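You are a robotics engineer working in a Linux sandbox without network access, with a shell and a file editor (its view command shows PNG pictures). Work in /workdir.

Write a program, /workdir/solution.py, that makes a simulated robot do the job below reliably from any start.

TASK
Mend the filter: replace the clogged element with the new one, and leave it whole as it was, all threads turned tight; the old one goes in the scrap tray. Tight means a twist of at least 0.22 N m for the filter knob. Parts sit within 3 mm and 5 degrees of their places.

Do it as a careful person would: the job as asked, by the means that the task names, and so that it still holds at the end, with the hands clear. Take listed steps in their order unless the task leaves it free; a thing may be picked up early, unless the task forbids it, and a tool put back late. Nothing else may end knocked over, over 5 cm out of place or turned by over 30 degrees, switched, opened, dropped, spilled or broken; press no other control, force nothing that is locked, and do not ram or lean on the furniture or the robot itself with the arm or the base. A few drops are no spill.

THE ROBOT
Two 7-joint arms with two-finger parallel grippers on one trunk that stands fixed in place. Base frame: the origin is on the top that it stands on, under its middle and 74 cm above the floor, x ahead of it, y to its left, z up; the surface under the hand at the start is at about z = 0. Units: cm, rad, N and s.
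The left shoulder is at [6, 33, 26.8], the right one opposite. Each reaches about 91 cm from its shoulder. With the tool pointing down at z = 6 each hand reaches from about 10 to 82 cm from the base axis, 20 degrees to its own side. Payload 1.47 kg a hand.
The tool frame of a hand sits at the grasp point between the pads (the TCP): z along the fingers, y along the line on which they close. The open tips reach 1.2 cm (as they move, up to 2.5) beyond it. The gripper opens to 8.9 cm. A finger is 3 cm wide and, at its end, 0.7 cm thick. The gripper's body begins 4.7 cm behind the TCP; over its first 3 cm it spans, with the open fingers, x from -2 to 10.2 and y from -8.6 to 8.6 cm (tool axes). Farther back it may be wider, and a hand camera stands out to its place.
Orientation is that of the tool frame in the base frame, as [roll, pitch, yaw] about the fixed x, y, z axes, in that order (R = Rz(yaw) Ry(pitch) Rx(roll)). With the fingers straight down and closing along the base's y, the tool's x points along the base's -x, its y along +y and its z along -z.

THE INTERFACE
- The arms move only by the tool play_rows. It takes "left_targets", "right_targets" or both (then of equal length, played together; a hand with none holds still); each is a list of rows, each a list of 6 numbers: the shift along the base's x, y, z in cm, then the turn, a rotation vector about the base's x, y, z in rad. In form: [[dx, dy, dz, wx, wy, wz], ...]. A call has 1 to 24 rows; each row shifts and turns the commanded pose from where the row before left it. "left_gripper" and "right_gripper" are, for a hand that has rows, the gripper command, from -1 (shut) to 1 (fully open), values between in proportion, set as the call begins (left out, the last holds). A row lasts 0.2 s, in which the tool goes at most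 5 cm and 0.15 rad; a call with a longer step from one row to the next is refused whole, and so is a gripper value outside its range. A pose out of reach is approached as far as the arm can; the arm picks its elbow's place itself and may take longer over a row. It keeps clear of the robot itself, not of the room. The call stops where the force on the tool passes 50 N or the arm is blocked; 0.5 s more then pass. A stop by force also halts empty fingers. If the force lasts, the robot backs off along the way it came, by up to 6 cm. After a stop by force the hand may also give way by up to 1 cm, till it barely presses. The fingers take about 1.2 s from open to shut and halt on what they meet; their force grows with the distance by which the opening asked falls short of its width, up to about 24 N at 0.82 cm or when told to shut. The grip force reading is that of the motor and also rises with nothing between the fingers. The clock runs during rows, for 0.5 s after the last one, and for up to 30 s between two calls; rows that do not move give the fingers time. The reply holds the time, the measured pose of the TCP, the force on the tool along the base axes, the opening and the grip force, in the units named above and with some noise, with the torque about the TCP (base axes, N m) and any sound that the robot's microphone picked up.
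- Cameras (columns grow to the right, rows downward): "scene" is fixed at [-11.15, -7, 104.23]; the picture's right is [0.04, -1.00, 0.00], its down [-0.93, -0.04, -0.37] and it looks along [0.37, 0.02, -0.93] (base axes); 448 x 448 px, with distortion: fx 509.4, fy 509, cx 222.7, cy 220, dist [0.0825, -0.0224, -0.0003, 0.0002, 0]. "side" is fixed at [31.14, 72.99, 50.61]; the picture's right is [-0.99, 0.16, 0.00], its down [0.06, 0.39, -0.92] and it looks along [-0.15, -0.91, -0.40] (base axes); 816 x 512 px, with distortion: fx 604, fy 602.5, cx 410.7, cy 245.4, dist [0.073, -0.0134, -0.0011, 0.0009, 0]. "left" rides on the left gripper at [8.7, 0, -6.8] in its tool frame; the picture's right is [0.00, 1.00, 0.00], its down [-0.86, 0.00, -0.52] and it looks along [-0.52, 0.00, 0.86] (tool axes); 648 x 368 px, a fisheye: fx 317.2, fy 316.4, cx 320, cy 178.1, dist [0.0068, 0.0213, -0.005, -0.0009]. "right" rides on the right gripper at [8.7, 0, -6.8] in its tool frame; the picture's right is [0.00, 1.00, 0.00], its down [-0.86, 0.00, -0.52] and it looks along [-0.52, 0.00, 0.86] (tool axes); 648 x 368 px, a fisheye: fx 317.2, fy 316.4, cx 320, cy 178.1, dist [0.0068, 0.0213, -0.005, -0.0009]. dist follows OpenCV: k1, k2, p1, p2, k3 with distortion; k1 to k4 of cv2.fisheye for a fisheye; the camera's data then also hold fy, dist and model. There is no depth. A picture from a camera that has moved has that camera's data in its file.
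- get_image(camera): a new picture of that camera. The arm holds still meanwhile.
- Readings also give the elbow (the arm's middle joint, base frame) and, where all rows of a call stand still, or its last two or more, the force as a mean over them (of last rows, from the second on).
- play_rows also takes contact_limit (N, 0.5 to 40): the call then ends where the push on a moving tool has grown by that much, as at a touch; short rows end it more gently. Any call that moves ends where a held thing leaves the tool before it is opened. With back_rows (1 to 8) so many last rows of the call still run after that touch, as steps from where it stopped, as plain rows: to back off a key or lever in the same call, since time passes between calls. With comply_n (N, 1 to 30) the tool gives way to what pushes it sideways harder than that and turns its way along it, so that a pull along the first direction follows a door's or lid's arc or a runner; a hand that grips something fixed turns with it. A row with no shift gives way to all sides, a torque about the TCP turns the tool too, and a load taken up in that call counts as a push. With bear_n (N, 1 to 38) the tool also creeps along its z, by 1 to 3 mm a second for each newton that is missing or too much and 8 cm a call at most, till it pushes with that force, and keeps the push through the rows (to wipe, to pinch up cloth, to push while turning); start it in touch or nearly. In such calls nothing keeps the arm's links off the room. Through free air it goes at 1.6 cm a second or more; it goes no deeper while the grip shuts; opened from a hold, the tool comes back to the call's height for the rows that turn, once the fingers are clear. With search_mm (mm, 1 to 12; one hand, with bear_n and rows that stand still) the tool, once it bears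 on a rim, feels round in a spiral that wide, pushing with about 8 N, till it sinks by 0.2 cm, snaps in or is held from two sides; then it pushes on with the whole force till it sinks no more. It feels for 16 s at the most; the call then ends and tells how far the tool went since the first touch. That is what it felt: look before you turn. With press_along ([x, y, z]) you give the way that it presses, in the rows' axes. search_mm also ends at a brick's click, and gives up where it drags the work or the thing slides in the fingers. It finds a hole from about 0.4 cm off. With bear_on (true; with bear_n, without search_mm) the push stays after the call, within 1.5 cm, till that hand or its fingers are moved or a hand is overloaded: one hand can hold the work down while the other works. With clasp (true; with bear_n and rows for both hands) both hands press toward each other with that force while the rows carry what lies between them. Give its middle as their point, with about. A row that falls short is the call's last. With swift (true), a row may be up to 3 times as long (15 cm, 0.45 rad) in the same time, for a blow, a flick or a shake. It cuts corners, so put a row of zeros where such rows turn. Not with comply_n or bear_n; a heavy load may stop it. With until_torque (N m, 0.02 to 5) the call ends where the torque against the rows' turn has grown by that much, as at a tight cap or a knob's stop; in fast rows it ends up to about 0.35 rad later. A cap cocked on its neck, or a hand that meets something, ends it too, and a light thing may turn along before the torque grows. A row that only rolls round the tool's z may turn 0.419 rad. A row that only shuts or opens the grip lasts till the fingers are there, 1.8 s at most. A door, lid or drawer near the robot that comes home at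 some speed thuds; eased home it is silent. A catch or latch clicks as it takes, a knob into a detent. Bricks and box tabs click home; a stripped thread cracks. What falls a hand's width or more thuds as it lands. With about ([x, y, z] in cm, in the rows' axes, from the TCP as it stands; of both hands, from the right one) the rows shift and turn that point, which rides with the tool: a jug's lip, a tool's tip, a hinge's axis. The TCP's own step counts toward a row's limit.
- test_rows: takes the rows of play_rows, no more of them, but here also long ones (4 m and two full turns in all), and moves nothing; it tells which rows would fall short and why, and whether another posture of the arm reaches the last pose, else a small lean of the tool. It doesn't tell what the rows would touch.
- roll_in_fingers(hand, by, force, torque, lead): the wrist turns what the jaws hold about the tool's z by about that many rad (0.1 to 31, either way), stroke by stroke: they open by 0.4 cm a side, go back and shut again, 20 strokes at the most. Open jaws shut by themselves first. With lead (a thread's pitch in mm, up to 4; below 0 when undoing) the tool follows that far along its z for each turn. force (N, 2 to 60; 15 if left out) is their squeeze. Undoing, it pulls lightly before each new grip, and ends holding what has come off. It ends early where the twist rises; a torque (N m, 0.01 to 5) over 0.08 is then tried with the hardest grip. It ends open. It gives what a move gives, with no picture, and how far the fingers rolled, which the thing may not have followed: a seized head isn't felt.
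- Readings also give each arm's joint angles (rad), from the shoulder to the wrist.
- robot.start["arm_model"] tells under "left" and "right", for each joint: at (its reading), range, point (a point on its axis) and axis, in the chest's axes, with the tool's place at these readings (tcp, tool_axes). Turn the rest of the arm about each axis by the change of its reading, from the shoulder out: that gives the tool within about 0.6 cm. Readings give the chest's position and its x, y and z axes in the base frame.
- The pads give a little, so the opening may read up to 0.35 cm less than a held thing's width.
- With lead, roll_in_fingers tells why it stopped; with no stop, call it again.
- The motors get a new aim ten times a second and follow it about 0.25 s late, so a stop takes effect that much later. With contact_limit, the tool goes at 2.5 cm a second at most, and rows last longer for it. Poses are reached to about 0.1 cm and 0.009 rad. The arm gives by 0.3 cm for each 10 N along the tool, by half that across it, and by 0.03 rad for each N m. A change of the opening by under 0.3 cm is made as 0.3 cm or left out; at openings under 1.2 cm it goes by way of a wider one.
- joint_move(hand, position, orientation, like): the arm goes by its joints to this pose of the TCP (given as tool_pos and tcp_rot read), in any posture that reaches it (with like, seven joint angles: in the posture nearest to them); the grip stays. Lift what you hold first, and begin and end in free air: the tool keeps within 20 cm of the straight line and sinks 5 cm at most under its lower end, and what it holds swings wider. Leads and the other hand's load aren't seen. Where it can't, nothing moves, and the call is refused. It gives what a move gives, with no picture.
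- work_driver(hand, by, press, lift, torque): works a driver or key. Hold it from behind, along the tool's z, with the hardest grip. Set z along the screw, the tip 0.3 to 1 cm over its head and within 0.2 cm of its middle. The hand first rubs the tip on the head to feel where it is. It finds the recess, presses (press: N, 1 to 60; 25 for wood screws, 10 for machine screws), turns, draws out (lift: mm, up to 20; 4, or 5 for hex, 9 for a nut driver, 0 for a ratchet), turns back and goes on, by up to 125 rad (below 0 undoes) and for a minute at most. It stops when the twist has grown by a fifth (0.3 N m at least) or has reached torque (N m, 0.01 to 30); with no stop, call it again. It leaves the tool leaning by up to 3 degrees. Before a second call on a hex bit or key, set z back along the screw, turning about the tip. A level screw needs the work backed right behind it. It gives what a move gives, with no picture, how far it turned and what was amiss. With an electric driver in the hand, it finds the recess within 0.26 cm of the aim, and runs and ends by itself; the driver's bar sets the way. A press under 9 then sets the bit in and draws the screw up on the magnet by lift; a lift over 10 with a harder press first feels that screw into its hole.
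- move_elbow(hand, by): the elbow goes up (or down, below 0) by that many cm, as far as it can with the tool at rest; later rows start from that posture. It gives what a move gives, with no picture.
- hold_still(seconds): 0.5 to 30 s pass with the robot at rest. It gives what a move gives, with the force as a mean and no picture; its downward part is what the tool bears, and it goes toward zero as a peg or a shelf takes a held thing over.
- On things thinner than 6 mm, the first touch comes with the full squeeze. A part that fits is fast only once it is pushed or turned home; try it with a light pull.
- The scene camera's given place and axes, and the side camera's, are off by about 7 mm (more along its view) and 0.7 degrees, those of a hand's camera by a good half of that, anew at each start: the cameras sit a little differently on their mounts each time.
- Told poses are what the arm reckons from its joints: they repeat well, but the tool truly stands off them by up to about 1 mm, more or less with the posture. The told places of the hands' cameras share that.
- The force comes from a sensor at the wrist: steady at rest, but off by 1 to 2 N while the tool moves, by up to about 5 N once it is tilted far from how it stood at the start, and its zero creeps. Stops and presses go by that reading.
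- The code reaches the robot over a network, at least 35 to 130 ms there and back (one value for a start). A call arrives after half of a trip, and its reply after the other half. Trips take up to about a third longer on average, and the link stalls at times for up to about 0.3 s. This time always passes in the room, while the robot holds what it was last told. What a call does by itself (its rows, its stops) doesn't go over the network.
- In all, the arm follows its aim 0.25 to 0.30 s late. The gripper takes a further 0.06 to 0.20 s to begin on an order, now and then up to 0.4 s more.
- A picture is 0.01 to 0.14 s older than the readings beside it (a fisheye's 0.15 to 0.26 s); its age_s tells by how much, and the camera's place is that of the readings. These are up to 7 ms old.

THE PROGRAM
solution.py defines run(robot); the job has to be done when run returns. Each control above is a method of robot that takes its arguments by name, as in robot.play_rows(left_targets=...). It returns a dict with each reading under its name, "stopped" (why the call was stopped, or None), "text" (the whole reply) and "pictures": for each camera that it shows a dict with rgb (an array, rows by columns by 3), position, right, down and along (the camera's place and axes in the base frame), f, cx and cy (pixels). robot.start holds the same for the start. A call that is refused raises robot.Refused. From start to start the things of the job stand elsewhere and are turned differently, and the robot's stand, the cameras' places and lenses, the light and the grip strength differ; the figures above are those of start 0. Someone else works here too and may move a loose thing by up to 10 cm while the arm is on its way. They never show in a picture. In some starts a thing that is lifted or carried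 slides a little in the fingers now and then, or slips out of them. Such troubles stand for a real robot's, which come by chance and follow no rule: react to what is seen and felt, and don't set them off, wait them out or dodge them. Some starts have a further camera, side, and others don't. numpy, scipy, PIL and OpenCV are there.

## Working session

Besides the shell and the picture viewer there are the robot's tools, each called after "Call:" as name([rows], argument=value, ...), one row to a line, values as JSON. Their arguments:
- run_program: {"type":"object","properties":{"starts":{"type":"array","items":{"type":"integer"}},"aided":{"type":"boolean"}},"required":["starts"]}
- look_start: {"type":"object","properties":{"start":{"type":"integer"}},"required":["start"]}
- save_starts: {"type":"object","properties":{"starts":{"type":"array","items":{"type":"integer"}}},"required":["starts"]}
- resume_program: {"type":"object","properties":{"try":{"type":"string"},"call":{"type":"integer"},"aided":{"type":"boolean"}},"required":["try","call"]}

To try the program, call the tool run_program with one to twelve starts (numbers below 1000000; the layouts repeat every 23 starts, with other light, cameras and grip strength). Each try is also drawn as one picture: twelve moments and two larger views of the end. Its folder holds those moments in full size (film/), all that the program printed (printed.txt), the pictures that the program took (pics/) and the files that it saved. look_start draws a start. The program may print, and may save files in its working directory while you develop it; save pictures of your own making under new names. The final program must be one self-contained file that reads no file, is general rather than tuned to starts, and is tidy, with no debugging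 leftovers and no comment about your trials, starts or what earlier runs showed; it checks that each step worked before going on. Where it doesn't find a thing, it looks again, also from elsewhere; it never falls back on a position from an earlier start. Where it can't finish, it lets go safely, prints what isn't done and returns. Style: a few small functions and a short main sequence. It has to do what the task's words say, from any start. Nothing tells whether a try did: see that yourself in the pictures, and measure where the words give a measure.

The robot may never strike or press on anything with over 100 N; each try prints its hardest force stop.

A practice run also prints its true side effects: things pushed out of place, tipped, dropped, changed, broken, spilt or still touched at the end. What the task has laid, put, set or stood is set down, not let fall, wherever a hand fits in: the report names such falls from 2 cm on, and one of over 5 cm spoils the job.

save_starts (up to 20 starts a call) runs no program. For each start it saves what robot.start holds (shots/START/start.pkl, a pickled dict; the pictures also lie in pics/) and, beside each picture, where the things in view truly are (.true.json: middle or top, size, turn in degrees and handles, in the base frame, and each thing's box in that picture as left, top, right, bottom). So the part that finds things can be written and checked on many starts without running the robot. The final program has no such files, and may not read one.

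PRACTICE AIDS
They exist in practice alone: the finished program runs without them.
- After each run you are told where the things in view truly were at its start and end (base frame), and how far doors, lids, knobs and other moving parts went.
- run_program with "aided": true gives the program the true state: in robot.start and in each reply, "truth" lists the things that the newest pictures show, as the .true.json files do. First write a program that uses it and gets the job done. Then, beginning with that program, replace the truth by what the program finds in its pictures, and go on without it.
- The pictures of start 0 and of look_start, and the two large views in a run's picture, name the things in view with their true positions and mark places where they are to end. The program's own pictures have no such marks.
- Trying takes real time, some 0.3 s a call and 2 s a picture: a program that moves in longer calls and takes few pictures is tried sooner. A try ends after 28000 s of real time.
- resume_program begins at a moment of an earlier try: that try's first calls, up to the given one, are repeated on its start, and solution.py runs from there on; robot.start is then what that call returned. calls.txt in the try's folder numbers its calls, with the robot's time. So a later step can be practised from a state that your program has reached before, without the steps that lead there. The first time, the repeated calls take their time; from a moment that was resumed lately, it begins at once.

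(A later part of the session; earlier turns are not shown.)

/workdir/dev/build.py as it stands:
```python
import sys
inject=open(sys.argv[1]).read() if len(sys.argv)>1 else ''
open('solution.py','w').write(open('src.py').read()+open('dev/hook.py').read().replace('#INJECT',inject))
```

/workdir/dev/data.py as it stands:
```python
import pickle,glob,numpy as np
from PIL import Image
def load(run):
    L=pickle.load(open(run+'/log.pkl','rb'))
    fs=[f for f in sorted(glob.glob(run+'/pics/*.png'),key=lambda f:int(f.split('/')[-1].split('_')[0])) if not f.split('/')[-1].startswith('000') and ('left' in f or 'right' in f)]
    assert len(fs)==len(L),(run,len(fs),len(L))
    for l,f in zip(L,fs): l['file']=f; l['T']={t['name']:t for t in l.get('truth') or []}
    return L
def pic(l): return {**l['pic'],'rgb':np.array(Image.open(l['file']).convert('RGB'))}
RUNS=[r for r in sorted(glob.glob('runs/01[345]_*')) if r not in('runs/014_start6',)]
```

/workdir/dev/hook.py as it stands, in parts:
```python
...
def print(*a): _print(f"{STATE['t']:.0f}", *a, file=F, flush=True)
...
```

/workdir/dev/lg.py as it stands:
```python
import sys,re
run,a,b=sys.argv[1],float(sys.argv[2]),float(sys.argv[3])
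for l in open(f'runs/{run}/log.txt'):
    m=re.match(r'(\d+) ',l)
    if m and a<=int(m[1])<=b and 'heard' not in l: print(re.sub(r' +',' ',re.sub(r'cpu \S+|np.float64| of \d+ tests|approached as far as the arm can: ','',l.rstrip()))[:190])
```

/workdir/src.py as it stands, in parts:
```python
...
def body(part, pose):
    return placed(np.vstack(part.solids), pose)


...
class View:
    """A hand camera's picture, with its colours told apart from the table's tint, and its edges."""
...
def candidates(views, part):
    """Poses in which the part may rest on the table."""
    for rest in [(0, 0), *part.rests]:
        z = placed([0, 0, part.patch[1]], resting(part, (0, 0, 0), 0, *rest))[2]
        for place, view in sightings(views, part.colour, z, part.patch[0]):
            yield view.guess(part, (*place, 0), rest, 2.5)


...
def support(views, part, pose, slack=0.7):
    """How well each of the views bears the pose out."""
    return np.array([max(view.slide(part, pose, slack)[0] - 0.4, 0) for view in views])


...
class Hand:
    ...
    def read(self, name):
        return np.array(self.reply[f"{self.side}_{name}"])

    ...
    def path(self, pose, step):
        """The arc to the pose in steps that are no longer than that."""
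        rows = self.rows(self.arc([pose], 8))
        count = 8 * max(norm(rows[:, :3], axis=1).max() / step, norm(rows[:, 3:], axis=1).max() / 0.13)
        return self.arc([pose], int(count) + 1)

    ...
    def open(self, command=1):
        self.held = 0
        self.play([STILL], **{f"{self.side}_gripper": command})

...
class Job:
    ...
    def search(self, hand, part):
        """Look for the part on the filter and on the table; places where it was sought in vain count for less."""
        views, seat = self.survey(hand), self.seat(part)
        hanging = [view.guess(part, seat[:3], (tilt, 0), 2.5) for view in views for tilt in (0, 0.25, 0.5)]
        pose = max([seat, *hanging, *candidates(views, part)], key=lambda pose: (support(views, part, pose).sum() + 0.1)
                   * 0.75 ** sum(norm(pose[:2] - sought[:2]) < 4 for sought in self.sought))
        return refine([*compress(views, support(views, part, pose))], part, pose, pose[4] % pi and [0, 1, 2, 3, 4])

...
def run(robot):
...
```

```bash
cd /workdir && cat > dev/t5.py <<'EOF'
# search on the cases of a run in which the part is on the filter
import sys; sys.path[:0]=['.','dev']
from data import *
import src as S, itertools, time
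from multiprocessing import Pool
np.set_printoptions(suppress=True,precision=2)
NAMES={'knob':'filter knob','hood':'filter hood','plate':'hold-down plate','new element':'new element','old element':'clogged element'}
P={p.name:p for p in (S.KNOB,S.HOOD,S.PLATE,S.NEW,S.OLD)}
def f(run):
    L=load(run); cal={l['side']:l['cal'] for l in L if 'cal' in l}; out=[]; axis=np.array(L[0]['T']['filter knob']['centre'][:2]); seen=set()
    for tag,g in itertools.groupby(L,lambda l:l['tag']):
        g=list(g)[:6]
        if not tag.startswith('search '): continue
        part=P[tag[7:]]; T=[l['T'][NAMES[part.name]] for l in g if NAMES[part.name] in l['T']]
        if not T or np.linalg.norm(T[-1]['centre'][:2]-axis)>3 or (part.name,T[-1]['tilt']) in seen: continue
        seen.add((part.name,T[-1]['tilt']))
        j=S.Job.__new__(S.Job); j.axis=axis; j.wing=0; j.sought=[]; views=[S.View(pic(l),*cal[l['side']]) for l in g]; j.survey=lambda h:views
        t=time.time(); p=j.search(None,part); b=S.body(part,p)
        print(run[5:],part.name,p,(b.min(0)+b.max(0))/2,T[-1]['centre'],T[-1]['tilt'],S.support(views,part,p),f'{time.time()-t:.0f}s',flush=True)
with Pool(2) as p: p.map(f,sorted(glob.glob('runs/%s_*'%sys.argv[1])),1)
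EOF
python dev/t5.py 022
```

```text
022_start23 plate [22.17 -0.    8.9   0.    0.    0.  ] [22.17 -0.    9.7 ] [22.2, 0.0, 9.7] 0 [0.28 0.32 0.5  0.   0.   0.  ] 14s
022_start24 hood [31.6   5.3   5.4   6.03  0.54  0.  ] [33.35  4.85  8.67] [33.9, 4.6, 9.4] 30 [0.27 0.36 0.38 0.   0.38 0.22] 19s
022_start24 plate [13.03 33.65  1.4   3.2   0.86  0.  ] [12.92 33.64  1.5 ] [32.3, 5.0, 9.7] 0 [0.31 0.28 0.   0.35 0.31 0.  ] 21s
022_start26 hood [22.31  5.18  3.4   0.    0.    0.  ] [22.31  5.18  7.93] [22.3, 5.1, 7.9] 0 [0.35 0.35 0.32 0.   0.4  0.17] 28s
022_start27 knob [26.98 10.17 12.5   5.5   0.    0.  ] [26.98 10.17 14.  ] [27.3, 10.0, 14.6] 0 [0.46 0.1  0.48 0.   0.51 0.  ] 15s
022_start30 knob [22.04 -0.04 12.5   5.18  0.    0.  ] [22.04 -0.04 14.  ] [22.3, 0.0, 14.6] 0 [0.53 0.5  0.44 0.   0.53 0.  ] 15s
022_start27 hood [27.35  9.77  3.4   0.    0.    0.  ] [27.35  9.77  7.93] [27.3, 10.0, 7.9] 0 [0.21 0.19 0.1  0.   0.16 0.12] 21s
022_start30 hood [22.37  0.05  3.4   0.    0.    0.  ] [22.37  0.05  7.93] [22.3, 0.0, 7.9] 0 [0.18 0.18 0.15 0.   0.13 0.18] 20s
022_start27 plate [12.7  33.65  1.73  3.21  0.92  0.  ] [12.56 33.64  1.82] [27.3, 10.0, 9.7] 0 [0.3  0.28 0.   0.25 0.37 0.02] 15s
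022_start30 hood [22.23 -0.42  5.47  0.69  0.49  0.  ] [23.5   0.63  8.91] [23.6, 0.9, 9.4] 30 [0.33 0.33 0.31 0.   0.29 0.  ] 21s
022_start31 hood [22.04 -0.41  5.34  0.64  0.51  0.  ] [23.43  0.62  8.7 ] [23.7, 0.9, 9.4] 30 [0.33 0.34 0.43 0.   0.34 0.28] 20s
022_start30 plate [22.28  0.07  8.9   0.    0.    0.  ] [22.28  0.07  9.7 ] [22.2, 0.0, 9.7] 0 [0.21 0.16 0.48 0.   0.02 0.14] 14s
022_start31 plate [13.63 33.61  2.34  3.23  0.86  0.  ] [13.52 33.6   2.44] [22.2, -0.1, 9.7] 0 [0.23 0.24 0.   0.37 0.28 0.  ] 16s
022_start32 hood [31.97 -0.56  5.3   0.86  0.53  0.  ] [33.12  0.79  8.61] [33.3, 1.2, 9.4] 30 [0.36 0.39 0.38 0.   0.36 0.29] 26s
022_start33 knob [27.26  0.32 12.5   2.17  0.    0.  ] [27.26  0.32 14.  ] [27.3, 0.0, 14.6] 0 [0.51 0.32 0.51 0.   0.46 0.  ] 14s
022_start32 plate [13.64 33.65  2.24  3.18  0.85  0.  ] [13.53 33.64  2.34] [32.3, 0.0, 9.7] 0 [0.34 0.31 0.   0.35 0.32 0.  ] 7s
```

```bash
cd /workdir && python - <<'EOF'
s=open('src.py').read()
a='''        pose = max([seat, *hanging, *candidates(views, part)], key=lambda pose: (support(views, part, pose).sum() + 0.1)
                   * 0.75 ** sum(norm(pose[:2] - sought[:2]) < 4 for sought in self.sought))
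'''
b='''        loose = [pose for pose in candidates(views, part) if norm(pose[:2] - hand.shoulder) > 9.5]
        pose = max([seat, *hanging, *loose], key=lambda pose: (support(views, part, pose).sum() + 0.1)
                   * 0.75 ** sum(norm(pose[:2] - sought[:2]) < 4 for sought in self.sought))
'''
assert a in s
open('src.py','w').write(s.replace(a,b))
EOF
python dev/build.py dev/inj_drop.py && python -c "import solution"
```

```text
(no output)
```

Call:
run_program(starts=[23,24,25,26,27,28,29,30,31,32,33,34], aided=true)

```text
start 23: the program ran to its end; ended at 2509 s after 1601 calls; force stops 1, the hardest at 52 N; side effects: none; picture: runs/025_start23/film.png
truly, at the start (base frame, cm): new element middle [18.7, 21.7, 2.8], turned -18.0 degrees; hold-down plate middle [22.3, 0.0, 9.7], turned -90.0 degrees; filter hood middle [22.3, 0.0, 7.9], turned -90.0 degrees; filter knob middle [22.3, 0.0, 14.0], turned -90.0 degrees; clogged element middle [22.3, 0.0, 6.2], turned -90.0 degrees; tray top [25.8, -33.0, 0.4], turned -90.0 degrees; leaflet middle [50.8, -4.7, 13.3], turned -87.0 degrees; scrap tray middle [25.8, -33.0, 1.8], turned -90.0 degrees; tool box lid middle [55.2, 47.0, 16.7], turned to -0.0 degrees (shut 0.0, open 105.0)
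truly, at the end (base frame, cm): new element middle [22.3, 0.0, 6.2], turned -19.0 degrees; hold-down plate middle [22.2, -0.1, 9.7], turned 66.0 degrees; filter hood middle [22.4, 0.0, 7.9], turned -134.0 degrees; filter knob middle [28.1, 19.1, 0.9], turned -162.0 degrees; clogged element middle [25.6, -33.1, 3.2], turned -160.0 degrees; tray top [25.8, -33.0, 0.4], turned -90.0 degrees; scrap tray middle [25.8, -33.0, 1.8], turned -90.0 degrees; leaflet middle [51.2, -4.8, 13.3], turned -88.0 degrees; tool box lid middle [55.2, 47.0, 16.7], turned to -0.0 degrees (shut 0.0, open 105.0); tool box middle [55.3, 47.0, 6.2], turned -87.0 degrees
truly, parts that move: tool box lid turns from 0 (shut) to 105 (open) degrees: -0 at the start, -0 to -0 on the way, -0 at the end

start 24: the program ran to its end; ended at 3611 s after 2262 calls; force stops 1, the hardest at 50 N; side effects: lf plate was dropped, not set down; lf clogged was dropped, not set down; lf hood was dropped, not set down; picture: runs/025_start24/film.png
truly, at the start (base frame, cm): new element middle [31.2, 32.9, 2.8], turned -50.0 degrees; hold-down plate middle [32.3, 5.0, 9.7], turned -90.0 degrees; filter hood middle [32.3, 5.0, 7.9], turned -90.0 degrees; filter knob middle [32.3, 5.0, 14.0], turned -90.0 degrees; clogged element middle [32.3, 5.0, 6.2], turned -90.0 degrees; tray top [35.8, -28.0, 0.4], turned -90.0 degrees; leaflet middle [55.3, 3.7, 13.3], turned -94.0 degrees
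truly, at the end (base frame, cm): new element middle [32.4, 5.0, 6.2], turned -80.0 degrees; hold-down plate middle [32.4, 5.1, 9.7], turned 112.0 degrees; filter hood middle [14.4, 64.7, 4.1], turned -50.0 degrees; filter knob middle [44.8, 13.6, 1.5], turned 49.0 degrees; clogged element middle [36.1, -28.0, 3.2], turned -28.0 degrees; tray top [35.8, -28.0, 0.4], turned -90.0 degrees; scrap tray middle [35.8, -28.0, 1.8], turned -90.0 degrees; tool box lid middle [65.2, 52.0, 16.7], turned to -0.0 degrees (shut 0.0, open 105.0)
truly, parts that move: tool box lid turns from 0 (shut) to 105 (open) degrees: -0 at the start, -0 to -0 on the way, -0 at the end

start 25: the program ran to its end; ended at 2073 s after 1307 calls; force stops 0; side effects: none; picture: runs/025_start25/film.png
truly, at the start (base frame, cm): new element middle [35.8, -0.8, 2.8], turned 97.0 degrees; hold-down plate middle [22.3, -5.0, 9.7], turned -90.0 degrees; filter hood middle [22.3, -5.0, 7.9], turned -90.0 degrees; filter knob middle [22.3, -5.0, 14.0], turned -90.0 degrees; clogged element middle [22.3, -5.0, 6.2], turned -90.0 degrees; tray top [25.8, -38.0, 0.4], turned -90.0 degrees; scrap tray middle [25.8, -38.0, 1.8], turned -90.0 degrees; leaflet middle [53.9, -7.1, 13.3], turned -96.0 degrees
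truly, at the end (base frame, cm): new element middle [22.3, -5.0, 6.2], turned -4.0 degrees; hold-down plate middle [22.4, -5.1, 9.7], turned -123.0 degrees; filter hood middle [38.5, 25.0, 4.2], turned 1.0 degrees; filter knob middle [22.3, -5.0, 14.0], turned -58.0 degrees; clogged element middle [26.7, -36.3, 3.2], turned -153.0 degrees; tray top [25.8, -38.0, 0.4], turned -90.0 degrees; tool box lid middle [55.2, 42.0, 16.7], turned to -0.0 degrees (shut 0.0, open 105.0); scrap tray middle [25.8, -38.0, 1.8], turned -90.0 degrees; tool box middle [55.3, 42.0, 6.2], turned -87.0 degrees
truly, parts that move: tool box lid turns from 0 (shut) to 105 (open) degrees: -0 at the start, -0 to -0 on the way, -0 at the end

start 26: the program ran to its end; ended at 3157 s after 2017 calls; force stops 0; side effects: lf plate was dropped, not set down; lf hood was dropped, not set down; picture: runs/025_start26/film.png
truly, at the start (base frame, cm): new element middle [24.4, 31.2, 2.8], turned -164.0 degrees; hold-down plate middle [22.3, 5.0, 9.7], turned -90.0 degrees; filter hood middle [22.3, 5.0, 7.9], turned -90.0 degrees; filter knob middle [22.3, 5.0, 14.0], turned -90.0 degrees; clogged element middle [22.3, 5.0, 6.2], turned -90.0 degrees; tray top [25.8, -28.0, 0.4], turned -90.0 degrees; leaflet middle [50.8, 8.1, 13.3], turned -94.0 degrees; scrap tray middle [25.8, -28.0, 1.8], turned -90.0 degrees; tool box lid middle [55.2, 52.0, 16.7], turned to -0.0 degrees (shut 0.0, open 105.0)
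truly, at the end (base frame, cm): new element middle [22.3, 4.9, 6.2], turned -156.0 degrees; hold-down plate middle [22.3, 5.0, 9.7], turned 61.0 degrees; filter hood middle [40.7, 48.4, 4.7], turned -145.0 degrees; filter knob middle [30.0, 28.4, 1.5], turned 0.0 degrees; clogged element middle [25.6, -27.3, 3.2], turned -135.0 degrees; tray top [25.8, -28.0, 0.4], turned -90.0 degrees; tool box lid middle [55.3, 52.0, 16.7], turned to -0.0 degrees (shut 0.0, open 105.0); scrap tray middle [25.8, -28.0, 1.8], turned -90.0 degrees; tool box middle [55.4, 52.0, 6.2], turned -87.0 degrees
truly, parts that move: tool box lid turns from 0 (shut) to 105 (open) degrees: -0 at the start, -0 to -0 on the way, -0 at the end

start 27: the program ran to its end; ended at 2995 s after 1814 calls; force stops 1, the hardest at 50 N; side effects: lf hood on the floor; lf plate was dropped, not set down; lf hood was dropped, not set down; picture: runs/025_start27/film.png
truly, at the start (base frame, cm): new element middle [10.2, 22.1, 2.8], turned 82.0 degrees; hold-down plate middle [27.3, 10.0, 9.7], turned -90.0 degrees; filter hood middle [27.3, 10.0, 7.9], turned -90.0 degrees; filter knob middle [27.3, 10.0, 14.0], turned -90.0 degrees; clogged element middle [27.3, 10.0, 6.2], turned -90.0 degrees; tray top [30.8, -23.0, 0.4], turned -90.0 degrees; leaflet middle [46.8, 11.5, 13.3], turned -91.0 degrees; scrap tray middle [30.8, -23.0, 1.8], turned -90.0 degrees; tool box lid middle [60.2, 57.0, 16.7], turned to -0.0 degrees (shut 0.0, open 105.0)
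truly, at the end (base frame, cm): new element middle [27.3, 9.9, 6.2], turned -178.0 degrees; hold-down plate middle [27.4, 10.0, 9.7], turned 11.0 degrees; filter hood middle [-130.3, 109.1, -69.8], turned -13.0 degrees; filter knob middle [27.3, 10.0, 14.0], turned -92.0 degrees; clogged element middle [29.3, -23.4, 3.2], turned -136.0 degrees; tray top [28.2, -26.0, 0.4], turned -90.0 degrees; tool box lid middle [60.2, 57.0, 16.7], turned to -0.0 degrees (shut 0.0, open 105.0); scrap tray middle [28.2, -26.0, 1.8], turned -90.0 degrees; tool box middle [60.3, 57.0, 6.2], turned -87.0 degrees
truly, parts that move: tool box lid turns from 0 (shut) to 105 (open) degrees: -0 at the start, -0 to -0 on the way, -0 at the end

start 28: the program ran to its end; ended at 3002 s after 2030 calls; force stops 0; side effects: lf plate was dropped, not set down; lf hood was dropped, not set down; picture: runs/025_start28/film.png
truly, at the start (base frame, cm): new element middle [35.3, 24.1, 2.8], turned 45.0 degrees; hold-down plate middle [27.3, 5.0, 9.7], turned -90.0 degrees; filter hood middle [27.3, 5.0, 7.9], turned -90.0 degrees; filter knob middle [27.3, 5.0, 14.0], turned -90.0 degrees; clogged element middle [27.3, 5.0, 6.2], turned -90.0 degrees; tray top [30.8, -28.0, 0.4], turned -90.0 degrees; leaflet middle [57.1, -2.2, 13.3], turned -87.0 degrees
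truly, at the end (base frame, cm): new element middle [49.5, 29.6, 2.7], turned 27.0 degrees; hold-down plate middle [27.4, 5.1, 5.0], turned 155.0 degrees; filter hood middle [27.3, 4.9, 7.9], turned -122.0 degrees; filter knob middle [29.2, 24.3, 0.9], turned 73.0 degrees; clogged element middle [31.8, -26.3, 3.2], turned -139.0 degrees; tray top [30.8, -28.0, 0.4], turned -90.0 degrees; tool box lid middle [60.2, 52.0, 16.7], turned to -0.0 degrees (shut 0.0, open 105.0); scrap tray middle [30.8, -28.0, 1.8], turned -90.0 degrees; tool box middle [60.3, 52.0, 6.2], turned -87.0 degrees
truly, parts that move: tool box lid turns from 0 (shut) to 105 (open) degrees: -0 at the start, -0 to -0 on the way, -0 at the end

start 29: the program ran to its end; ended at 2539 s after 1601 calls; force stops 0; side effects: lf plate was dropped, not set down; lf hood was dropped, not set down; picture: runs/025_start29/film.png
truly, at the start (base frame, cm): new element middle [30.2, 38.0, 2.8], turned -160.0 degrees; hold-down plate middle [27.3, 10.0, 9.7], turned -90.0 degrees; filter hood middle [27.3, 10.0, 7.9], turned -90.0 degrees; filter knob middle [27.3, 10.0, 14.0], turned -90.0 degrees; clogged element middle [27.3, 10.0, 6.2], turned -90.0 degrees; tray top [30.8, -23.0, 0.4], turned -90.0 degrees; leaflet middle [53.7, 2.3, 13.3], turned -77.0 degrees; tool box lid middle [60.2, 57.0, 16.7], turned to -0.0 degrees (shut 0.0, open 105.0); scrap tray middle [30.8, -23.0, 1.8], turned -90.0 degrees
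truly, at the end (base frame, cm): new element middle [27.2, 10.0, 6.2], turned 7.0 degrees; hold-down plate middle [27.4, 10.0, 9.7], turned -46.0 degrees; filter hood middle [27.3, 9.9, 7.9], turned 22.0 degrees; filter knob middle [27.3, 10.0, 13.9], turned -162.0 degrees; clogged element middle [32.5, -18.4, 3.2], turned -114.0 degrees; tray top [30.8, -23.0, 0.4], turned -90.0 degrees; tool box lid middle [60.2, 57.0, 16.7], turned to -0.0 degrees (shut 0.0, open 105.0); scrap tray middle [30.8, -23.0, 1.8], turned -90.0 degrees; tool box middle [60.3, 57.0, 6.2], turned -87.0 degrees
truly, parts that move: tool box lid turns from 0 (shut) to 105 (open) degrees: -0 at the start, -0 to -0 on the way, -0 at the end

start 30: the program ran to its end; ended at 3803 s after 2612 calls; force stops 0; side effects: none; picture: runs/025_start30/film.png
truly, at the start (base frame, cm): new element middle [28.4, 35.0, 2.8], turned -42.0 degrees; hold-down plate middle [22.3, 0.0, 9.7], turned -90.0 degrees; filter hood middle [22.3, 0.0, 7.9], turned -90.0 degrees; filter knob middle [22.3, 0.0, 14.0], turned -90.0 degrees; clogged element middle [22.3, 0.0, 6.2], turned -90.0 degrees; tray top [25.8, -33.0, 0.4], turned -90.0 degrees; leaflet middle [51.3, -3.0, 13.3], turned -83.0 degrees; tool box lid middle [55.2, 47.0, 16.7], turned to -0.0 degrees (shut 0.0, open 105.0)
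truly, at the end (base frame, cm): new element middle [44.1, 26.7, 2.7], turned 46.0 degrees; hold-down plate middle [39.5, 32.0, 0.8], turned -27.0 degrees; filter hood middle [22.3, 0.1, 7.9], turned 24.0 degrees; filter knob middle [38.9, 26.5, 1.5], turned 59.0 degrees; clogged element middle [24.9, -32.5, 3.1], turned 90.0 degrees; tray top [25.8, -33.0, 0.4], turned -90.0 degrees; tool box lid middle [55.3, 47.0, 16.7], turned to -0.0 degrees (shut 0.0, open 105.0); scrap tray middle [25.8, -33.0, 1.8], turned -90.0 degrees; tool box middle [55.4, 47.0, 6.2], turned -87.0 degrees
truly, parts that move: tool box lid turns from 0 (shut) to 105 (open) degrees: -0 at the start, -0 to -0 on the way, -0 at the end

start 31: the program ran to its end; ended at 3748 s after 2422 calls; force stops 0; side effects: none; picture: runs/025_start31/film.png
truly, at the start (base frame, cm): new element middle [30.9, 16.2, 2.8], turned 154.0 degrees; hold-down plate middle [22.3, 0.0, 9.7], turned -90.0 degrees; filter hood middle [22.3, 0.0, 7.9], turned -90.0 degrees; filter knob middle [22.3, 0.0, 14.0], turned -90.0 degrees; clogged element middle [22.3, 0.0, 6.2], turned -90.0 degrees; tray top [25.8, -33.0, 0.4], turned -90.0 degrees; leaflet middle [52.4, -2.7, 13.3], turned -96.0 degrees; scrap tray middle [25.8, -33.0, 1.8], turned -90.0 degrees
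truly, at the end (base frame, cm): new element middle [22.3, 0.0, 6.2], turned -1.0 degrees; hold-down plate middle [22.3, -0.1, 9.7], turned -135.0 degrees; filter hood middle [22.3, -0.1, 7.9], turned 10.0 degrees; filter knob middle [22.3, 0.0, 13.9], turned -88.0 degrees; clogged element middle [26.6, -31.3, 3.2], turned -164.0 degrees; tray top [25.8, -33.0, 0.4], turned -90.0 degrees; tool box lid middle [55.4, 46.9, 16.7], turned to -0.0 degrees (shut 0.0, open 105.0); scrap tray middle [25.8, -33.0, 1.8], turned -90.0 degrees; tool box middle [55.5, 46.9, 6.2], turned -87.0 degrees
truly, parts that move: tool box lid turns from 0 (shut) to 105 (open) degrees: -0 at the start, -0 to -0 on the way, -0 at the end

start 32: the program ran to its end; ended at 2560 s after 1766 calls; force stops 0; side effects: lf plate was dropped, not set down; lf hood was dropped, not set down; picture: runs/025_start32/film.png
truly, at the start (base frame, cm): new element middle [41.7, 30.3, 2.8], turned -121.0 degrees; hold-down plate middle [32.3, 0.0, 9.7], turned -90.0 degrees; filter hood middle [32.3, 0.0, 7.9], turned -90.0 degrees; filter knob middle [32.3, 0.0, 14.0], turned -90.0 degrees; clogged element middle [32.3, 0.0, 6.2], turned -90.0 degrees; tray top [35.8, -33.0, 0.4], turned -90.0 degrees; leaflet middle [58.9, -2.2, 13.3], turned -93.0 degrees; scrap tray middle [35.8, -33.0, 1.8], turned -90.0 degrees
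truly, at the end (base frame, cm): new element middle [32.2, 0.0, 6.2], turned -15.0 degrees; hold-down plate middle [28.9, 6.2, 2.3], turned 9.0 degrees; filter hood middle [11.1, 51.9, 4.2], turned -32.0 degrees; filter knob middle [32.3, 0.0, 14.0], turned 125.0 degrees; clogged element middle [36.8, -29.7, 3.2], turned -130.0 degrees; tray top [35.8, -33.0, 0.4], turned -90.0 degrees; scrap tray middle [35.8, -33.0, 1.8], turned -90.0 degrees; tool box lid middle [65.2, 47.0, 16.7], turned to -0.0 degrees (shut 0.0, open 105.0)
truly, parts that move: tool box lid turns from 0 (shut) to 105 (open) degrees: -0 at the start, -0 to -0 on the way, -0 at the end

start 33: the program ran to its end; ended at 3247 s after 2036 calls; force stops 0; side effects: lf plate was dropped, not set down; lf hood was dropped, not set down; picture: runs/025_start33/film.png
truly, at the start (base frame, cm): new element middle [14.9, 10.6, 2.8], turned -162.0 degrees; hold-down plate middle [27.3, 0.0, 9.7], turned -90.0 degrees; filter hood middle [27.3, 0.0, 7.9], turned -90.0 degrees; filter knob middle [27.3, 0.0, 14.0], turned -90.0 degrees; clogged element middle [27.3, 0.0, 6.2], turned -90.0 degrees; tray top [30.8, -33.0, 0.4], turned -90.0 degrees; leaflet middle [57.5, -3.9, 13.3], turned -84.0 degrees; scrap tray middle [30.8, -33.0, 1.8], turned -90.0 degrees
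truly, at the end (base frame, cm): new element middle [27.3, 0.0, 6.2], turned 136.0 degrees; hold-down plate middle [46.7, 2.0, 0.8], turned -23.0 degrees; filter hood middle [27.3, 0.0, 7.9], turned 107.0 degrees; filter knob middle [24.2, 9.2, 0.9], turned 102.0 degrees; clogged element middle [33.4, -31.6, 3.2], turned 180.0 degrees; tray top [30.8, -33.0, 0.4], turned -90.0 degrees; scrap tray middle [30.8, -33.0, 1.8], turned -90.0 degrees; tool box lid middle [60.5, 47.2, 16.7], turned to -0.0 degrees (shut 0.0, open 105.0); tool box middle [60.6, 47.2, 6.2], turned -86.0 degrees
truly, parts that move: tool box lid turns from 0 (shut) to 105 (open) degrees: -0 at the start, -0 to -0 on the way, -0 at the end

start 34: the program ran to its end; ended at 3127 s after 1846 calls; force stops 0; side effects: none; picture: runs/025_start34/film.png
truly, at the start (base frame, cm): new element middle [28.6, 23.4, 2.8], turned 95.0 degrees; hold-down plate middle [27.3, 5.0, 9.7], turned -90.0 degrees; filter hood middle [27.3, 5.0, 7.9], turned -90.0 degrees; filter knob middle [27.3, 5.0, 14.0], turned -90.0 degrees; clogged element middle [27.3, 5.0, 6.2], turned -90.0 degrees; tray top [30.8, -28.0, 0.4], turned -90.0 degrees; leaflet middle [53.1, 5.8, 13.3], turned -99.0 degrees; scrap tray middle [30.8, -28.0, 1.8], turned -90.0 degrees
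truly, at the end (base frame, cm): new element middle [27.2, 5.0, 6.2], turned 88.0 degrees; hold-down plate middle [42.8, 7.6, 1.0], turned -69.0 degrees; filter hood middle [27.3, 4.9, 7.9], turned -17.0 degrees; filter knob middle [30.2, 24.3, 0.9], turned -178.0 degrees; clogged element middle [31.1, -28.0, 3.2], turned 170.0 degrees; tray top [30.8, -28.0, 0.4], turned -90.0 degrees; tool box lid middle [60.2, 52.0, 16.7], turned to -0.0 degrees (shut 0.0, open 105.0); scrap tray middle [30.8, -28.0, 1.8], turned -90.0 degrees; tool box middle [60.3, 52.0, 6.2], turned -87.0 degrees
truly, parts that move: tool box lid turns from 0 (shut) to 105 (open) degrees: -0 at the start, -0 to -0 on the way, -0 at the end
```

```bash
cd /workdir; python dev/drops.py 025 short
```

```text
025_start23 [22.3  0. ] ['2505 Stopped: the arm fell short. Not done: close filter.']
   204 knob (0,0,14.6)t0 0 turn (8,20,1.5)t0 0 OK
   307 knob (7,24,0.9)t102 107 turn (7,22,1.5)t0 0 OK
   567 plate (7,9,0.8)t180 180 turn (7,42,0.8)t180 180 turn (8,46,0.8)t0 0 OK
   878 old (3,-33,3.2)t0 0
   1009 new (12,11,2.8)t90 92 turn (6,13,2.8)t0 0 OK
   1108 new (13,1,2.8)t90 92 turn (5,16,2.8)t180 0 OK
   1458 hood (9,20,4.1)t90 89 M (8,21,4.1)t90 91 M (7,22,4.1)t90 90 turn (10,37,4.5)t0 0 OK sit OK sit OK
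   1946 knob (-3,12,0.9)t102 94 turn it is held fast (-1,13,0.9)t102 100 turn (3,17,0.9)t102 101 turn (1,21,0.9)t102 106 turn (8,18,0.9)t102 99 turn (8,13,0.9)t102 97 turn (5,17,0.9)t102 107 turn (3,18,0.9)t102 108 turn the arm fell short the arm fell short the arm fell short the arm fell short the arm fell short the arm fell short the arm fell short the arm fell short the arm fell short LOST
025_start24 [32.3  5. ] []
   191 knob (0,0,14.6)t0 0 turn (-4,17,1.5)t0 0 OK
   428 hood (-20,59,4.2)t90 91 W (-20,59,4.1)t90 95 W 96 C 91 W far M far R 91 LOST
   737 plate (4,9,1.4)t15 15 turn (4,10,1.0)t5 0 OK
   853 plate (0,14,0.8)t180 180 W 180 W 180 W far M far M 180 turn W
   1471 new (5,10,3.1)t98 82 turn (-1,27,2.8)t180 0 OK
   1627 plate (8,20,0.8)t180 180 turn
   1673 plate (8,20,0.8)t180 180 turn W (1,22,0.8)t180 180 turn (4,20,0.8)t180 180 turn (6,24,0.8)t0 0 OK
   1975 plate (5,11,0.8)t0 0 W 0 OK
   2434 knob (-10,16,0.9)t102 101 turn (-6,12,0.9)t102 107 turn (-8,18,0.9)t102 110 turn
   2624 knob: (-12,24,1.5)t180 180 turn (-4,15,2.2)t90 92' turn (-6,15,0.9)t102 104 turn (-8,18,0.9)t102 107 turn (-3,16,0.9)t102 108 turn (-5,17,0.9)t102 108 turn 110 turn (-4,14,0.9)t102 103 turn (-7,18,0.9)t102 108 turn (-3,17,0.9)t102 108 turn (-5,17,0.9)t102 105 turn (-5,17,0.9)t102 108 turn (-5,14,0.9)t102 107 turn (-7,18,0.9)t102 106 turn
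   3518 knob: (12,9,1.5)t180 far C far turn it is held fast LOST
025_start25 [22.3 -5. ] []
   205 knob (0,0,14.6)t0 0 turn (4,19,1.5)t0 0 OK
   426 hood (1,1,9.4)t29 26 turn (12,27,4.5)t0 0 OK
   793 old (4,-31,3.2)t0 0
   918 new (8,3,3.1)t100 87 turn (10,13,2.8)t90 90 turn (10,9,2.8)t180 0 OK
   1265 hood (20,20,4.7)t148 150 turn (18,30,4.2)t90 91 W 90 W 89 W 90 W 89 W 89 W 90 LOST
   1666 knob (5,25,1.5)t180 180 turn (6,25,2.2)t90 89' turn the hand cannot lean that far W (10,20,1.5)t0 0 OK
025_start26 [22.3  5. ] []
   374 hood (18,43,4.7)t148 148 W 147 W 148 W 78 W far R 148 W 84 LOST
   640 plate (11,12,0.8)t0 0 W 0 OK
   867 old (3,-32,3.2)t0 0
   936 new (0,14,2.8)t90 89 W 91 turn (5,40,2.8)t90 89 turn (6,40,2.8)t0 0 OK
   1231 plate (3,15,0.8)t180 180 turn (8,27,0.8)t0 0 C (17,30,0.8)t0 0 W 0 W 0 W far M 0 OK
   2595 knob (4,14,0.9)t102 106 turn (6,13,0.9)t102 83 turn the arm fell short (6,22,0.9)t102 101 turn (8,20,1.5)t0 0 OK
   2866 knob (11,10,0.9)t102 110 turn (4,20,0.9)t102 105 turn (6,14,0.9)t102 93 turn the arm fell short (8,25,0.9)t102 98 turn LOST
025_start27 [27.3 10. ] []
   200 knob (5,14,1.5)t0 0 turn (3,28,1.5)t0 0 OK
   389 hood (0,2,9.4)t30 30 turn (-1,38,4.5)t0 0 OK
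   626 plate (3,10,2.1)t37 145 turn (4,10,1.0)t5 0 OK W C (2,14,0.8)t0 0 OK W OK W C 0 OK W OK W OK W OK W C (1,12,2.0)t33 far M far M 33 turn far M 149 C 33 turn
   1483 plate (1,12,2.1)t31 30 turn LOST
   1623 old (4,-31,3.2)t0 0
   1936 plate (9,14,0.9)t172 180 turn (5,47,0.8)t180 180 turn (5,52,0.8)t0 0 OK
   2294 hood (-158,99,-69.8)t90 far C far C far C far R far C far C far LOST
   2724 knob (8,19,0.9)t102 101 turn (9,18,1.5)t0 0 OK
025_start28 [27.3  5. ] []
   334 hood (13,18,4.7)t148 147 turn (9,21,4.2)t90 89 turn (8,26,5.2)t10 11 turn (8,27,5.2)t10 10 turn the arm fell short (8,27,4.5)t0 0 OK
   1011 old (4,-31,3.2)t0 0
   1397 plate (9,7,0.8)t0 0 OK sit M (0,0,5.0)t0 56 W far C far R 52 W far W far LOST
   1780 hood (8,27,4.5)t0 0 OK sit OK sit OK
   2108 knob (9,8,0.9)t102 103 turn (9,12,0.9)t102 104 turn (8,15,0.9)t102 105 turn (4,18,0.9)t102 107 turn (2,19,0.9)t102 104 turn (1,20,0.9)t102 96 turn (2,15,0.9)t102 109 W 104 turn (4,18,0.9)t102 89 turn (2,19,0.9)t102 111 turn 104 turn 104 turn (4,18,0.9)t102 101 turn (2,19,0.9)t102 107 turn 104 turn (4,19,0.9)t102 103 turn LOST
025_start29 [27.3 10. ] []
   190 knob (23,22,1.5)t0 0 W 0 OK
   365 hood (1,1,9.4)t30 28 turn (6,16,4.5)t0 0 OK
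   774 old (5,-28,3.2)t0 0
   841 new (3,19,2.8)t90 85 turn
   882 new (3,18,2.8)t90 91 turn
   938 new (-7,32,2.8)t0 0 turn (0,34,2.8)t0 0 OK
   1033 new (6,21,2.8)t90 90 the arm fell short (7,27,2.8)t90 91 turn (3,31,2.8)t0 0 OK
   1239 plate (17,11,1.3)t139 139 W far M 136 W 139 turn
   1436 plate (10,20,0.8)t180 180 turn (6,24,0.8)t180 180 turn (5,23,0.8)t180 180 turn the arm fell short (8,32,0.8)t0 0 OK
   1803 hood: (16,16,4.2)t90 92 turn (9,19,4.5)t0 0 OK
   1923 hood (10,35,4.5)t180 180 turn (9,41,4.2)t90 89 turn (9,47,4.5)t0 0 OK
   2210 knob (19,0,0.9)t102 107 turn (10,12,1.5)t0 0 OK
025_start30 [22.3  0. ] []
   201 knob (4,21,0.9)t102 91 turn (6,21,0.9)t102 102 turn (4,25,0.9)t102 112 turn (5,23,0.9)t102 109 turn 111 turn (5,25,0.9)t102 108 turn (12,27,0.9)t102 109 turn (12,30,0.9)t102 111 turn (10,27,0.9)t102 97 turn 109 turn 97 turn 97 turn 107 turn 102 C (1,27,0.9)t102 106 turn (4,25,0.9)t102 109 turn 104 turn 105 turn (4,26,0.9)t102 108 turn LOST
   1338 hood (13,33,4.1)t90 90 turn (10,23,4.5)t0 0 OK
   1524 plate (17,32,0.8)t0 0 W 0 W far M 0 W 0 W far M 0 LOST
   1849 old (7,-19,2.8)t90 91 turn
   2077 new (22,26,2.7)t90 91 W 87 C 91 W 89 W 92 W 93 W 89 LOST
   2554 hood (8,29,4.2)t90 88 turn (14,25,4.5)t0 0 OK
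   2662 hood (8,23,4.1)t90 91 turn (7,24,4.5)t0 0 OK
   3275 knob (17,26,1.5)t180 106' C far C far turn it is held fast 95' W far turn it is held fast far C 108' W far turn it is held fast far C far C far turn it is held fast far turn it is held fast far W LOST
025_start31 [22.3  0. ] []
   209 knob (9,16,5.7)t0 0 C far C far turn it is held fast far C 0 C far R far turn it is held fast far C far R far turn it is held fast 0 C far R far turn it is held fast far C far turn it is held fast far turn it is held fast far C far turn it is held fast far turn it is held fast LOST
   954 hood (17,16,4.1)t90 92 turn (14,11,4.5)t0 0 OK
   1211 plate (9,24,1.5)t17 17 W (8,24,1.5)t16 16 W far M 15 turn (9,26,1.5)t16 15 W 16 W far M 15 turn (8,26,0.8)t0 0 OK
   1743 old (4,-31,3.2)t0 0
   1928 new (14,23,2.8)t90 91 turn (11,37,3.3)t15 14 turn (10,38,2.8)t0 0 OK
   2079 new (5,14,2.8)t90 89 turn (3,14,2.8)t90 91 turn (9,40,2.8)t90 89 turn (10,39,2.8)t0 0 OK
   2576 hood (18,3,4.7)t148 142 turn (6,20,4.7)t148 148 turn (-0,22,4.5)t180 180 turn (5,17,4.1)t90 89 turn (10,12,4.5)t0 0 OK
   3099 knob (7,17,0.9)t102 102 turn (7,14,0.9)t102 104 turn the hand cannot lean that far (8,18,1.5)t0 0 OK
   3307 knob (6,21,0.9)t102 106 turn (5,23,0.9)t102 101 turn (5,19,0.9)t102 103 turn (6,16,1.5)t0 0 OK
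025_start32 [32.3  0. ] []
   200 knob (0,0,14.6)t0 0 turn (-14,12,1.5)t0 0 OK
   379 hood (6,10,5.2)t9 10 turn (3,16,4.5)t0 0 OK
   738 old (4,-30,3.2)t0 0
   812 new (7,24,2.8)t90 90 C 89 turn (10,31,2.8)t180 0 OK
   963 new (9,7,2.8)t90 89 turn (10,28,2.8)t90 91 turn (10,28,2.8)t0 0 OK
   1250 plate (-3,6,2.3)t106 far M far M far M far M far R far R far LOST
   1543 hood (13,27,4.7)t148 148 turn (9,23,4.1)t90 91 turn (4,14,4.5)t0 0 OK
   1736 hood (-21,52,4.2)t90 92 R 89 R 90 R 89 R far turn it is held fast 89 R 89 R 91 C 91 R 91 R far turn it is held fast 91 R 90 R 89 R 91 R 91 R LOST
025_start33 [27.3  0. ] []
   267 knob (17,25,1.5)t0 0 W 0 W 0 W 0 W 0 turn (9,24,1.5)t0 0 OK
   571 hood (17,22,4.5)t180 180 turn (9,39,4.1)t90 91 turn (9,45,4.5)t0 0 OK
   759 hood (-5,51,4.7)t148 148 turn (-10,46,4.5)t180 180 turn (-3,55,4.2)t90 91 C 91 turn (-0,65,4.5)t0 0 OK
   1315 old (6,-32,3.2)t90 91
   1429 new (-18,-9,2.8)t90 87 the arm fell short 92 the arm fell short 87 turn (-9,12,2.8)t90 88 turn (-9,13,2.8)t0 0 OK
   1745 plate (20,2,2.6)t60 far M far M far M far R 58 C (19,2,0.8)t0 0
   2023 plate (19,2,0.8)t0 0 LOST
   2121 hood (10,63,4.5)t180 180 turn (7,69,4.1)t91 far C 93 turn (6,68,4.5)t0 0 OK sit OK
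   2436 knob (12,9,0.9)t102 105 turn
   2498 knob: (3,26,0.9)t102 101 turn (3,25,1.5)t0 0 OK
   2623 knob (2,20,0.9)t102 99 turn (0,20,0.9)t102 96 turn (0,20,0.9)t102 108 turn 104 turn 102 turn
   2923 knob: (-4,10,0.9)t102 108 turn it is held fast
   2977 knob: (-3,9,0.9)t102 106 turn it is held fast
   3033 knob: turn the arm fell short (-3,9,0.9)t102 120 the arm fell short 113 turn it is held fast
   3136 knob: turn the arm fell short (-3,9,0.9)t102 108 turn it is held fast 115 C LOST
025_start34 [27.3  5. ] []
   212 knob (0,0,14.6)t0 0 turn (7,29,1.5)t0 0 OK
   390 hood (1,1,9.4)t30 29 turn (5,39,4.5)t0 0 OK
   573 plate (15,3,1.2)t158 157 W 156 W (15,3,1.1)t163 far M far M 180 W far M 180 LOST
   1638 hood (7,7,5.0)t6 0 OK sit OK
   1834 knob (4,10,0.9)t102 99 turn (4,20,0.9)t102 105 turn (1,22,0.9)t102 101 turn (2,19,0.9)t102 100 turn (1,22,0.9)t102 109 turn (3,19,0.9)t102 96 turn (3,16,0.9)t102 103 turn (1,22,0.9)t102 104 turn (3,19,0.9)t102 97 turn (1,22,0.9)t102 107 turn (3,20,0.9)t102 98 turn (3,15,0.9)t102 101 turn (1,22,0.9)t102 109 turn (3,20,0.9)t102 108 turn (3,15,0.9)t102 105 turn (1,22,0.9)t102 107 turn (2,19,0.9)t102 104 turn (1,22,0.9)t102 110 turn LOST
```

```bash
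cd /workdir && python dev/lg.py 025_start34 1830 2250 | grep -v "carry z" | cut -c1-150; grep -n "tray" runs/025_start27/log.txt | cut -c1-200
```

```text
1834 DROP knob at [31.61 11.48 18.2 1.12 0. ]
1835 The knob: dropped on purpose.
1859 search knob [30.4 16.68 0.91 5.28 1.72 0. ] mid [31.52 15.14 0.81] truth [31.2, 15.4, 0.9] yaw -148.0 tilt 102 
1859 choose [31.68 14.67 2.9 7.24 0. ] twist 1.58 8
1868 confirm knob [30.46 16.53 0.91 5.29 1.72 0. ] shift [ 0.05 -0.14 0.01] truth [31.2, 15.4, 0.9] yaw -148.0 tilt 102
1876 confirm knob [30.37 16.54 0.91 5.27 1.72 0. ] shift [-0.09 0. -0.02] truth [31.2, 15.4, 0.9] yaw -148.0 tilt 102
1879 take knob lean 0.50 held 3.13 at [31.92 14.33 3.26 0.95 0.01]
1879 choose [32. 24. 3.8 5.11 0.5 ] twist -0.84 1
1892 touch True z 4.10 to 1.50
1920 search knob [32.62 25.57 1.27 3.6 1.83 0. ] mid [31.09 24.68 1.09] truth [31.4, 25.0, 0.9] yaw 116.0 tilt 102 
1920 choose [30.53 24.55 2.9 6.74 -0.5 ] twist 0.79 9
1931 confirm knob [32.6 25.62 1.27 3.6 1.83 0. ] shift [-0.02 0.05 0. ] truth [31.4, 25.0, 0.9] yaw 116.0 tilt 102
1941 confirm knob [32.57 25.54 1.27 3.59 1.83 0. ] shift [-0.03 -0.08 -0.01] truth [31.4, 25.0, 0.9] yaw 116.0 tilt 102
1944 take knob lean 0.50 held 4.39 at [30.43 24.58 2.96 0.45 -0.51]
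1944 choose [30. 24. 3.8 5.11 0.5 ] twist -0.82 1
1967 touch True z 3.65 to 1.50
1994 search knob [28.2 25.98 1.15 1.69 1.77 0. ] mid [27.97 27.47 1.02] truth [28.1, 27.3, 0.9] yaw 6.0 tilt 102 
1994 choose [27.94 28.31 2.9 1.69 0. ] twist 1.90 10
2003 confirm knob [28.27 25.97 1.15 1.68 1.77 0. ] shift [ 0.07 -0.01 -0.01] truth [28.1, 27.3, 0.9] yaw 6.0 tilt 102
2011 confirm knob [28.32 25.89 1.15 1.69 1.77 0. ] shift [ 0.05 -0.08 0.01] truth [28.1, 27.3, 0.9] yaw 6.0 tilt 102
2015 take knob lean -1.05 held 4.39 at [28. 28.2 2.91 1.69 0. ]
2015 choose [30. 28. 3.8 4.71 -1.05] twist -1.37 1
2042 touch True z 3.41 to 1.50
2071 search knob [29.62 25.76 1. 4.62 1.74 0. ] mid [29.44 24.27 0.89] truth [29.6, 24.4, 0.9] yaw 174.0 tilt 102 
2071 choose [29.41 23.41 2.9 7.76 -0.5 ] twist 1.87 9
2080 confirm knob [29.73 25.73 1. 4.61 1.74 0. ] shift [ 0.1 -0.04 -0.01] truth [29.6, 24.4, 0.9] yaw 174.0 tilt 102
2089 confirm knob [29.73 25.71 1. 4.6 1.74 0. ] shift [ 0. -0.02 -0.01] truth [29.6, 24.4, 0.9] yaw 174.0 tilt 102
2093 take knob lean 0.50 held 4.39 at [29.5 23.26 2.88 1.46 -0.5 ]
2093 choose [30. 24. 3.8 5.11 0.5 ] twist -0.82 1
2109 touch True z 3.66 to 1.50
2137 search knob [29.49 26.42 1.36 2.26 1.91 0. ] mid [28.23 27.85 1.07] truth [28.7, 27.5, 0.9] yaw 39.0 tilt 102 
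2137 choose [28.05 28.16 2.9 2.26 0. ] twist 2.48 10
2145 confirm knob [29.66 26.33 1.36 2.25 1.91 0. ] shift [ 0.17 -0.09 -0.01] truth [28.7, 27.5, 0.9] yaw 39.0 tilt 102
2154 confirm knob [29.64 26.32 1.36 2.27 1.91 0. ] shift [-0.02 -0.01 0.02] truth [28.7, 27.5, 0.9] yaw 39.0 tilt 102
2158 take knob lean -1.05 held 4.39 at [28.19 28.05 2.86 2.27 -0. ]
2158 choose [30. 28. 3.8 4.71 -1.05] twist -1.37 1
2186 touch True z 3.38 to 1.50
2215 search knob [30.37 25.7 0.92 4.71 1.67 0. ] mid [30.36 24.24 0.86] truth [30.4, 24.3, 0.9] yaw 179.0 tilt 102 
2215 choose [30.35 23.31 2.9 4.71 0. ] twist -1.20 9
2226 confirm knob [30.41 25.67 0.92 4.71 1.67 0. ] shift [ 0.04 -0.03 -0. ] truth [30.4, 24.3, 0.9] yaw 179.0 tilt 102
2234 confirm knob [30.42 25.97 0.92 4.71 1.67 0. ] shift [0.02 0.3 0. ] truth [30.4, 24.3, 0.9] yaw 179.0 tilt 102
2238 take knob lean -1.05 held 4.39 at [30.43 23.62 2.93 -1.57 -0.01]
2238 choose [30. 24. 3.8 4.71 -1.05] twist -1.21 1
190:1582 find_tray [ 31.  -22.5] [30.8, -23.0, 1.8] 
```

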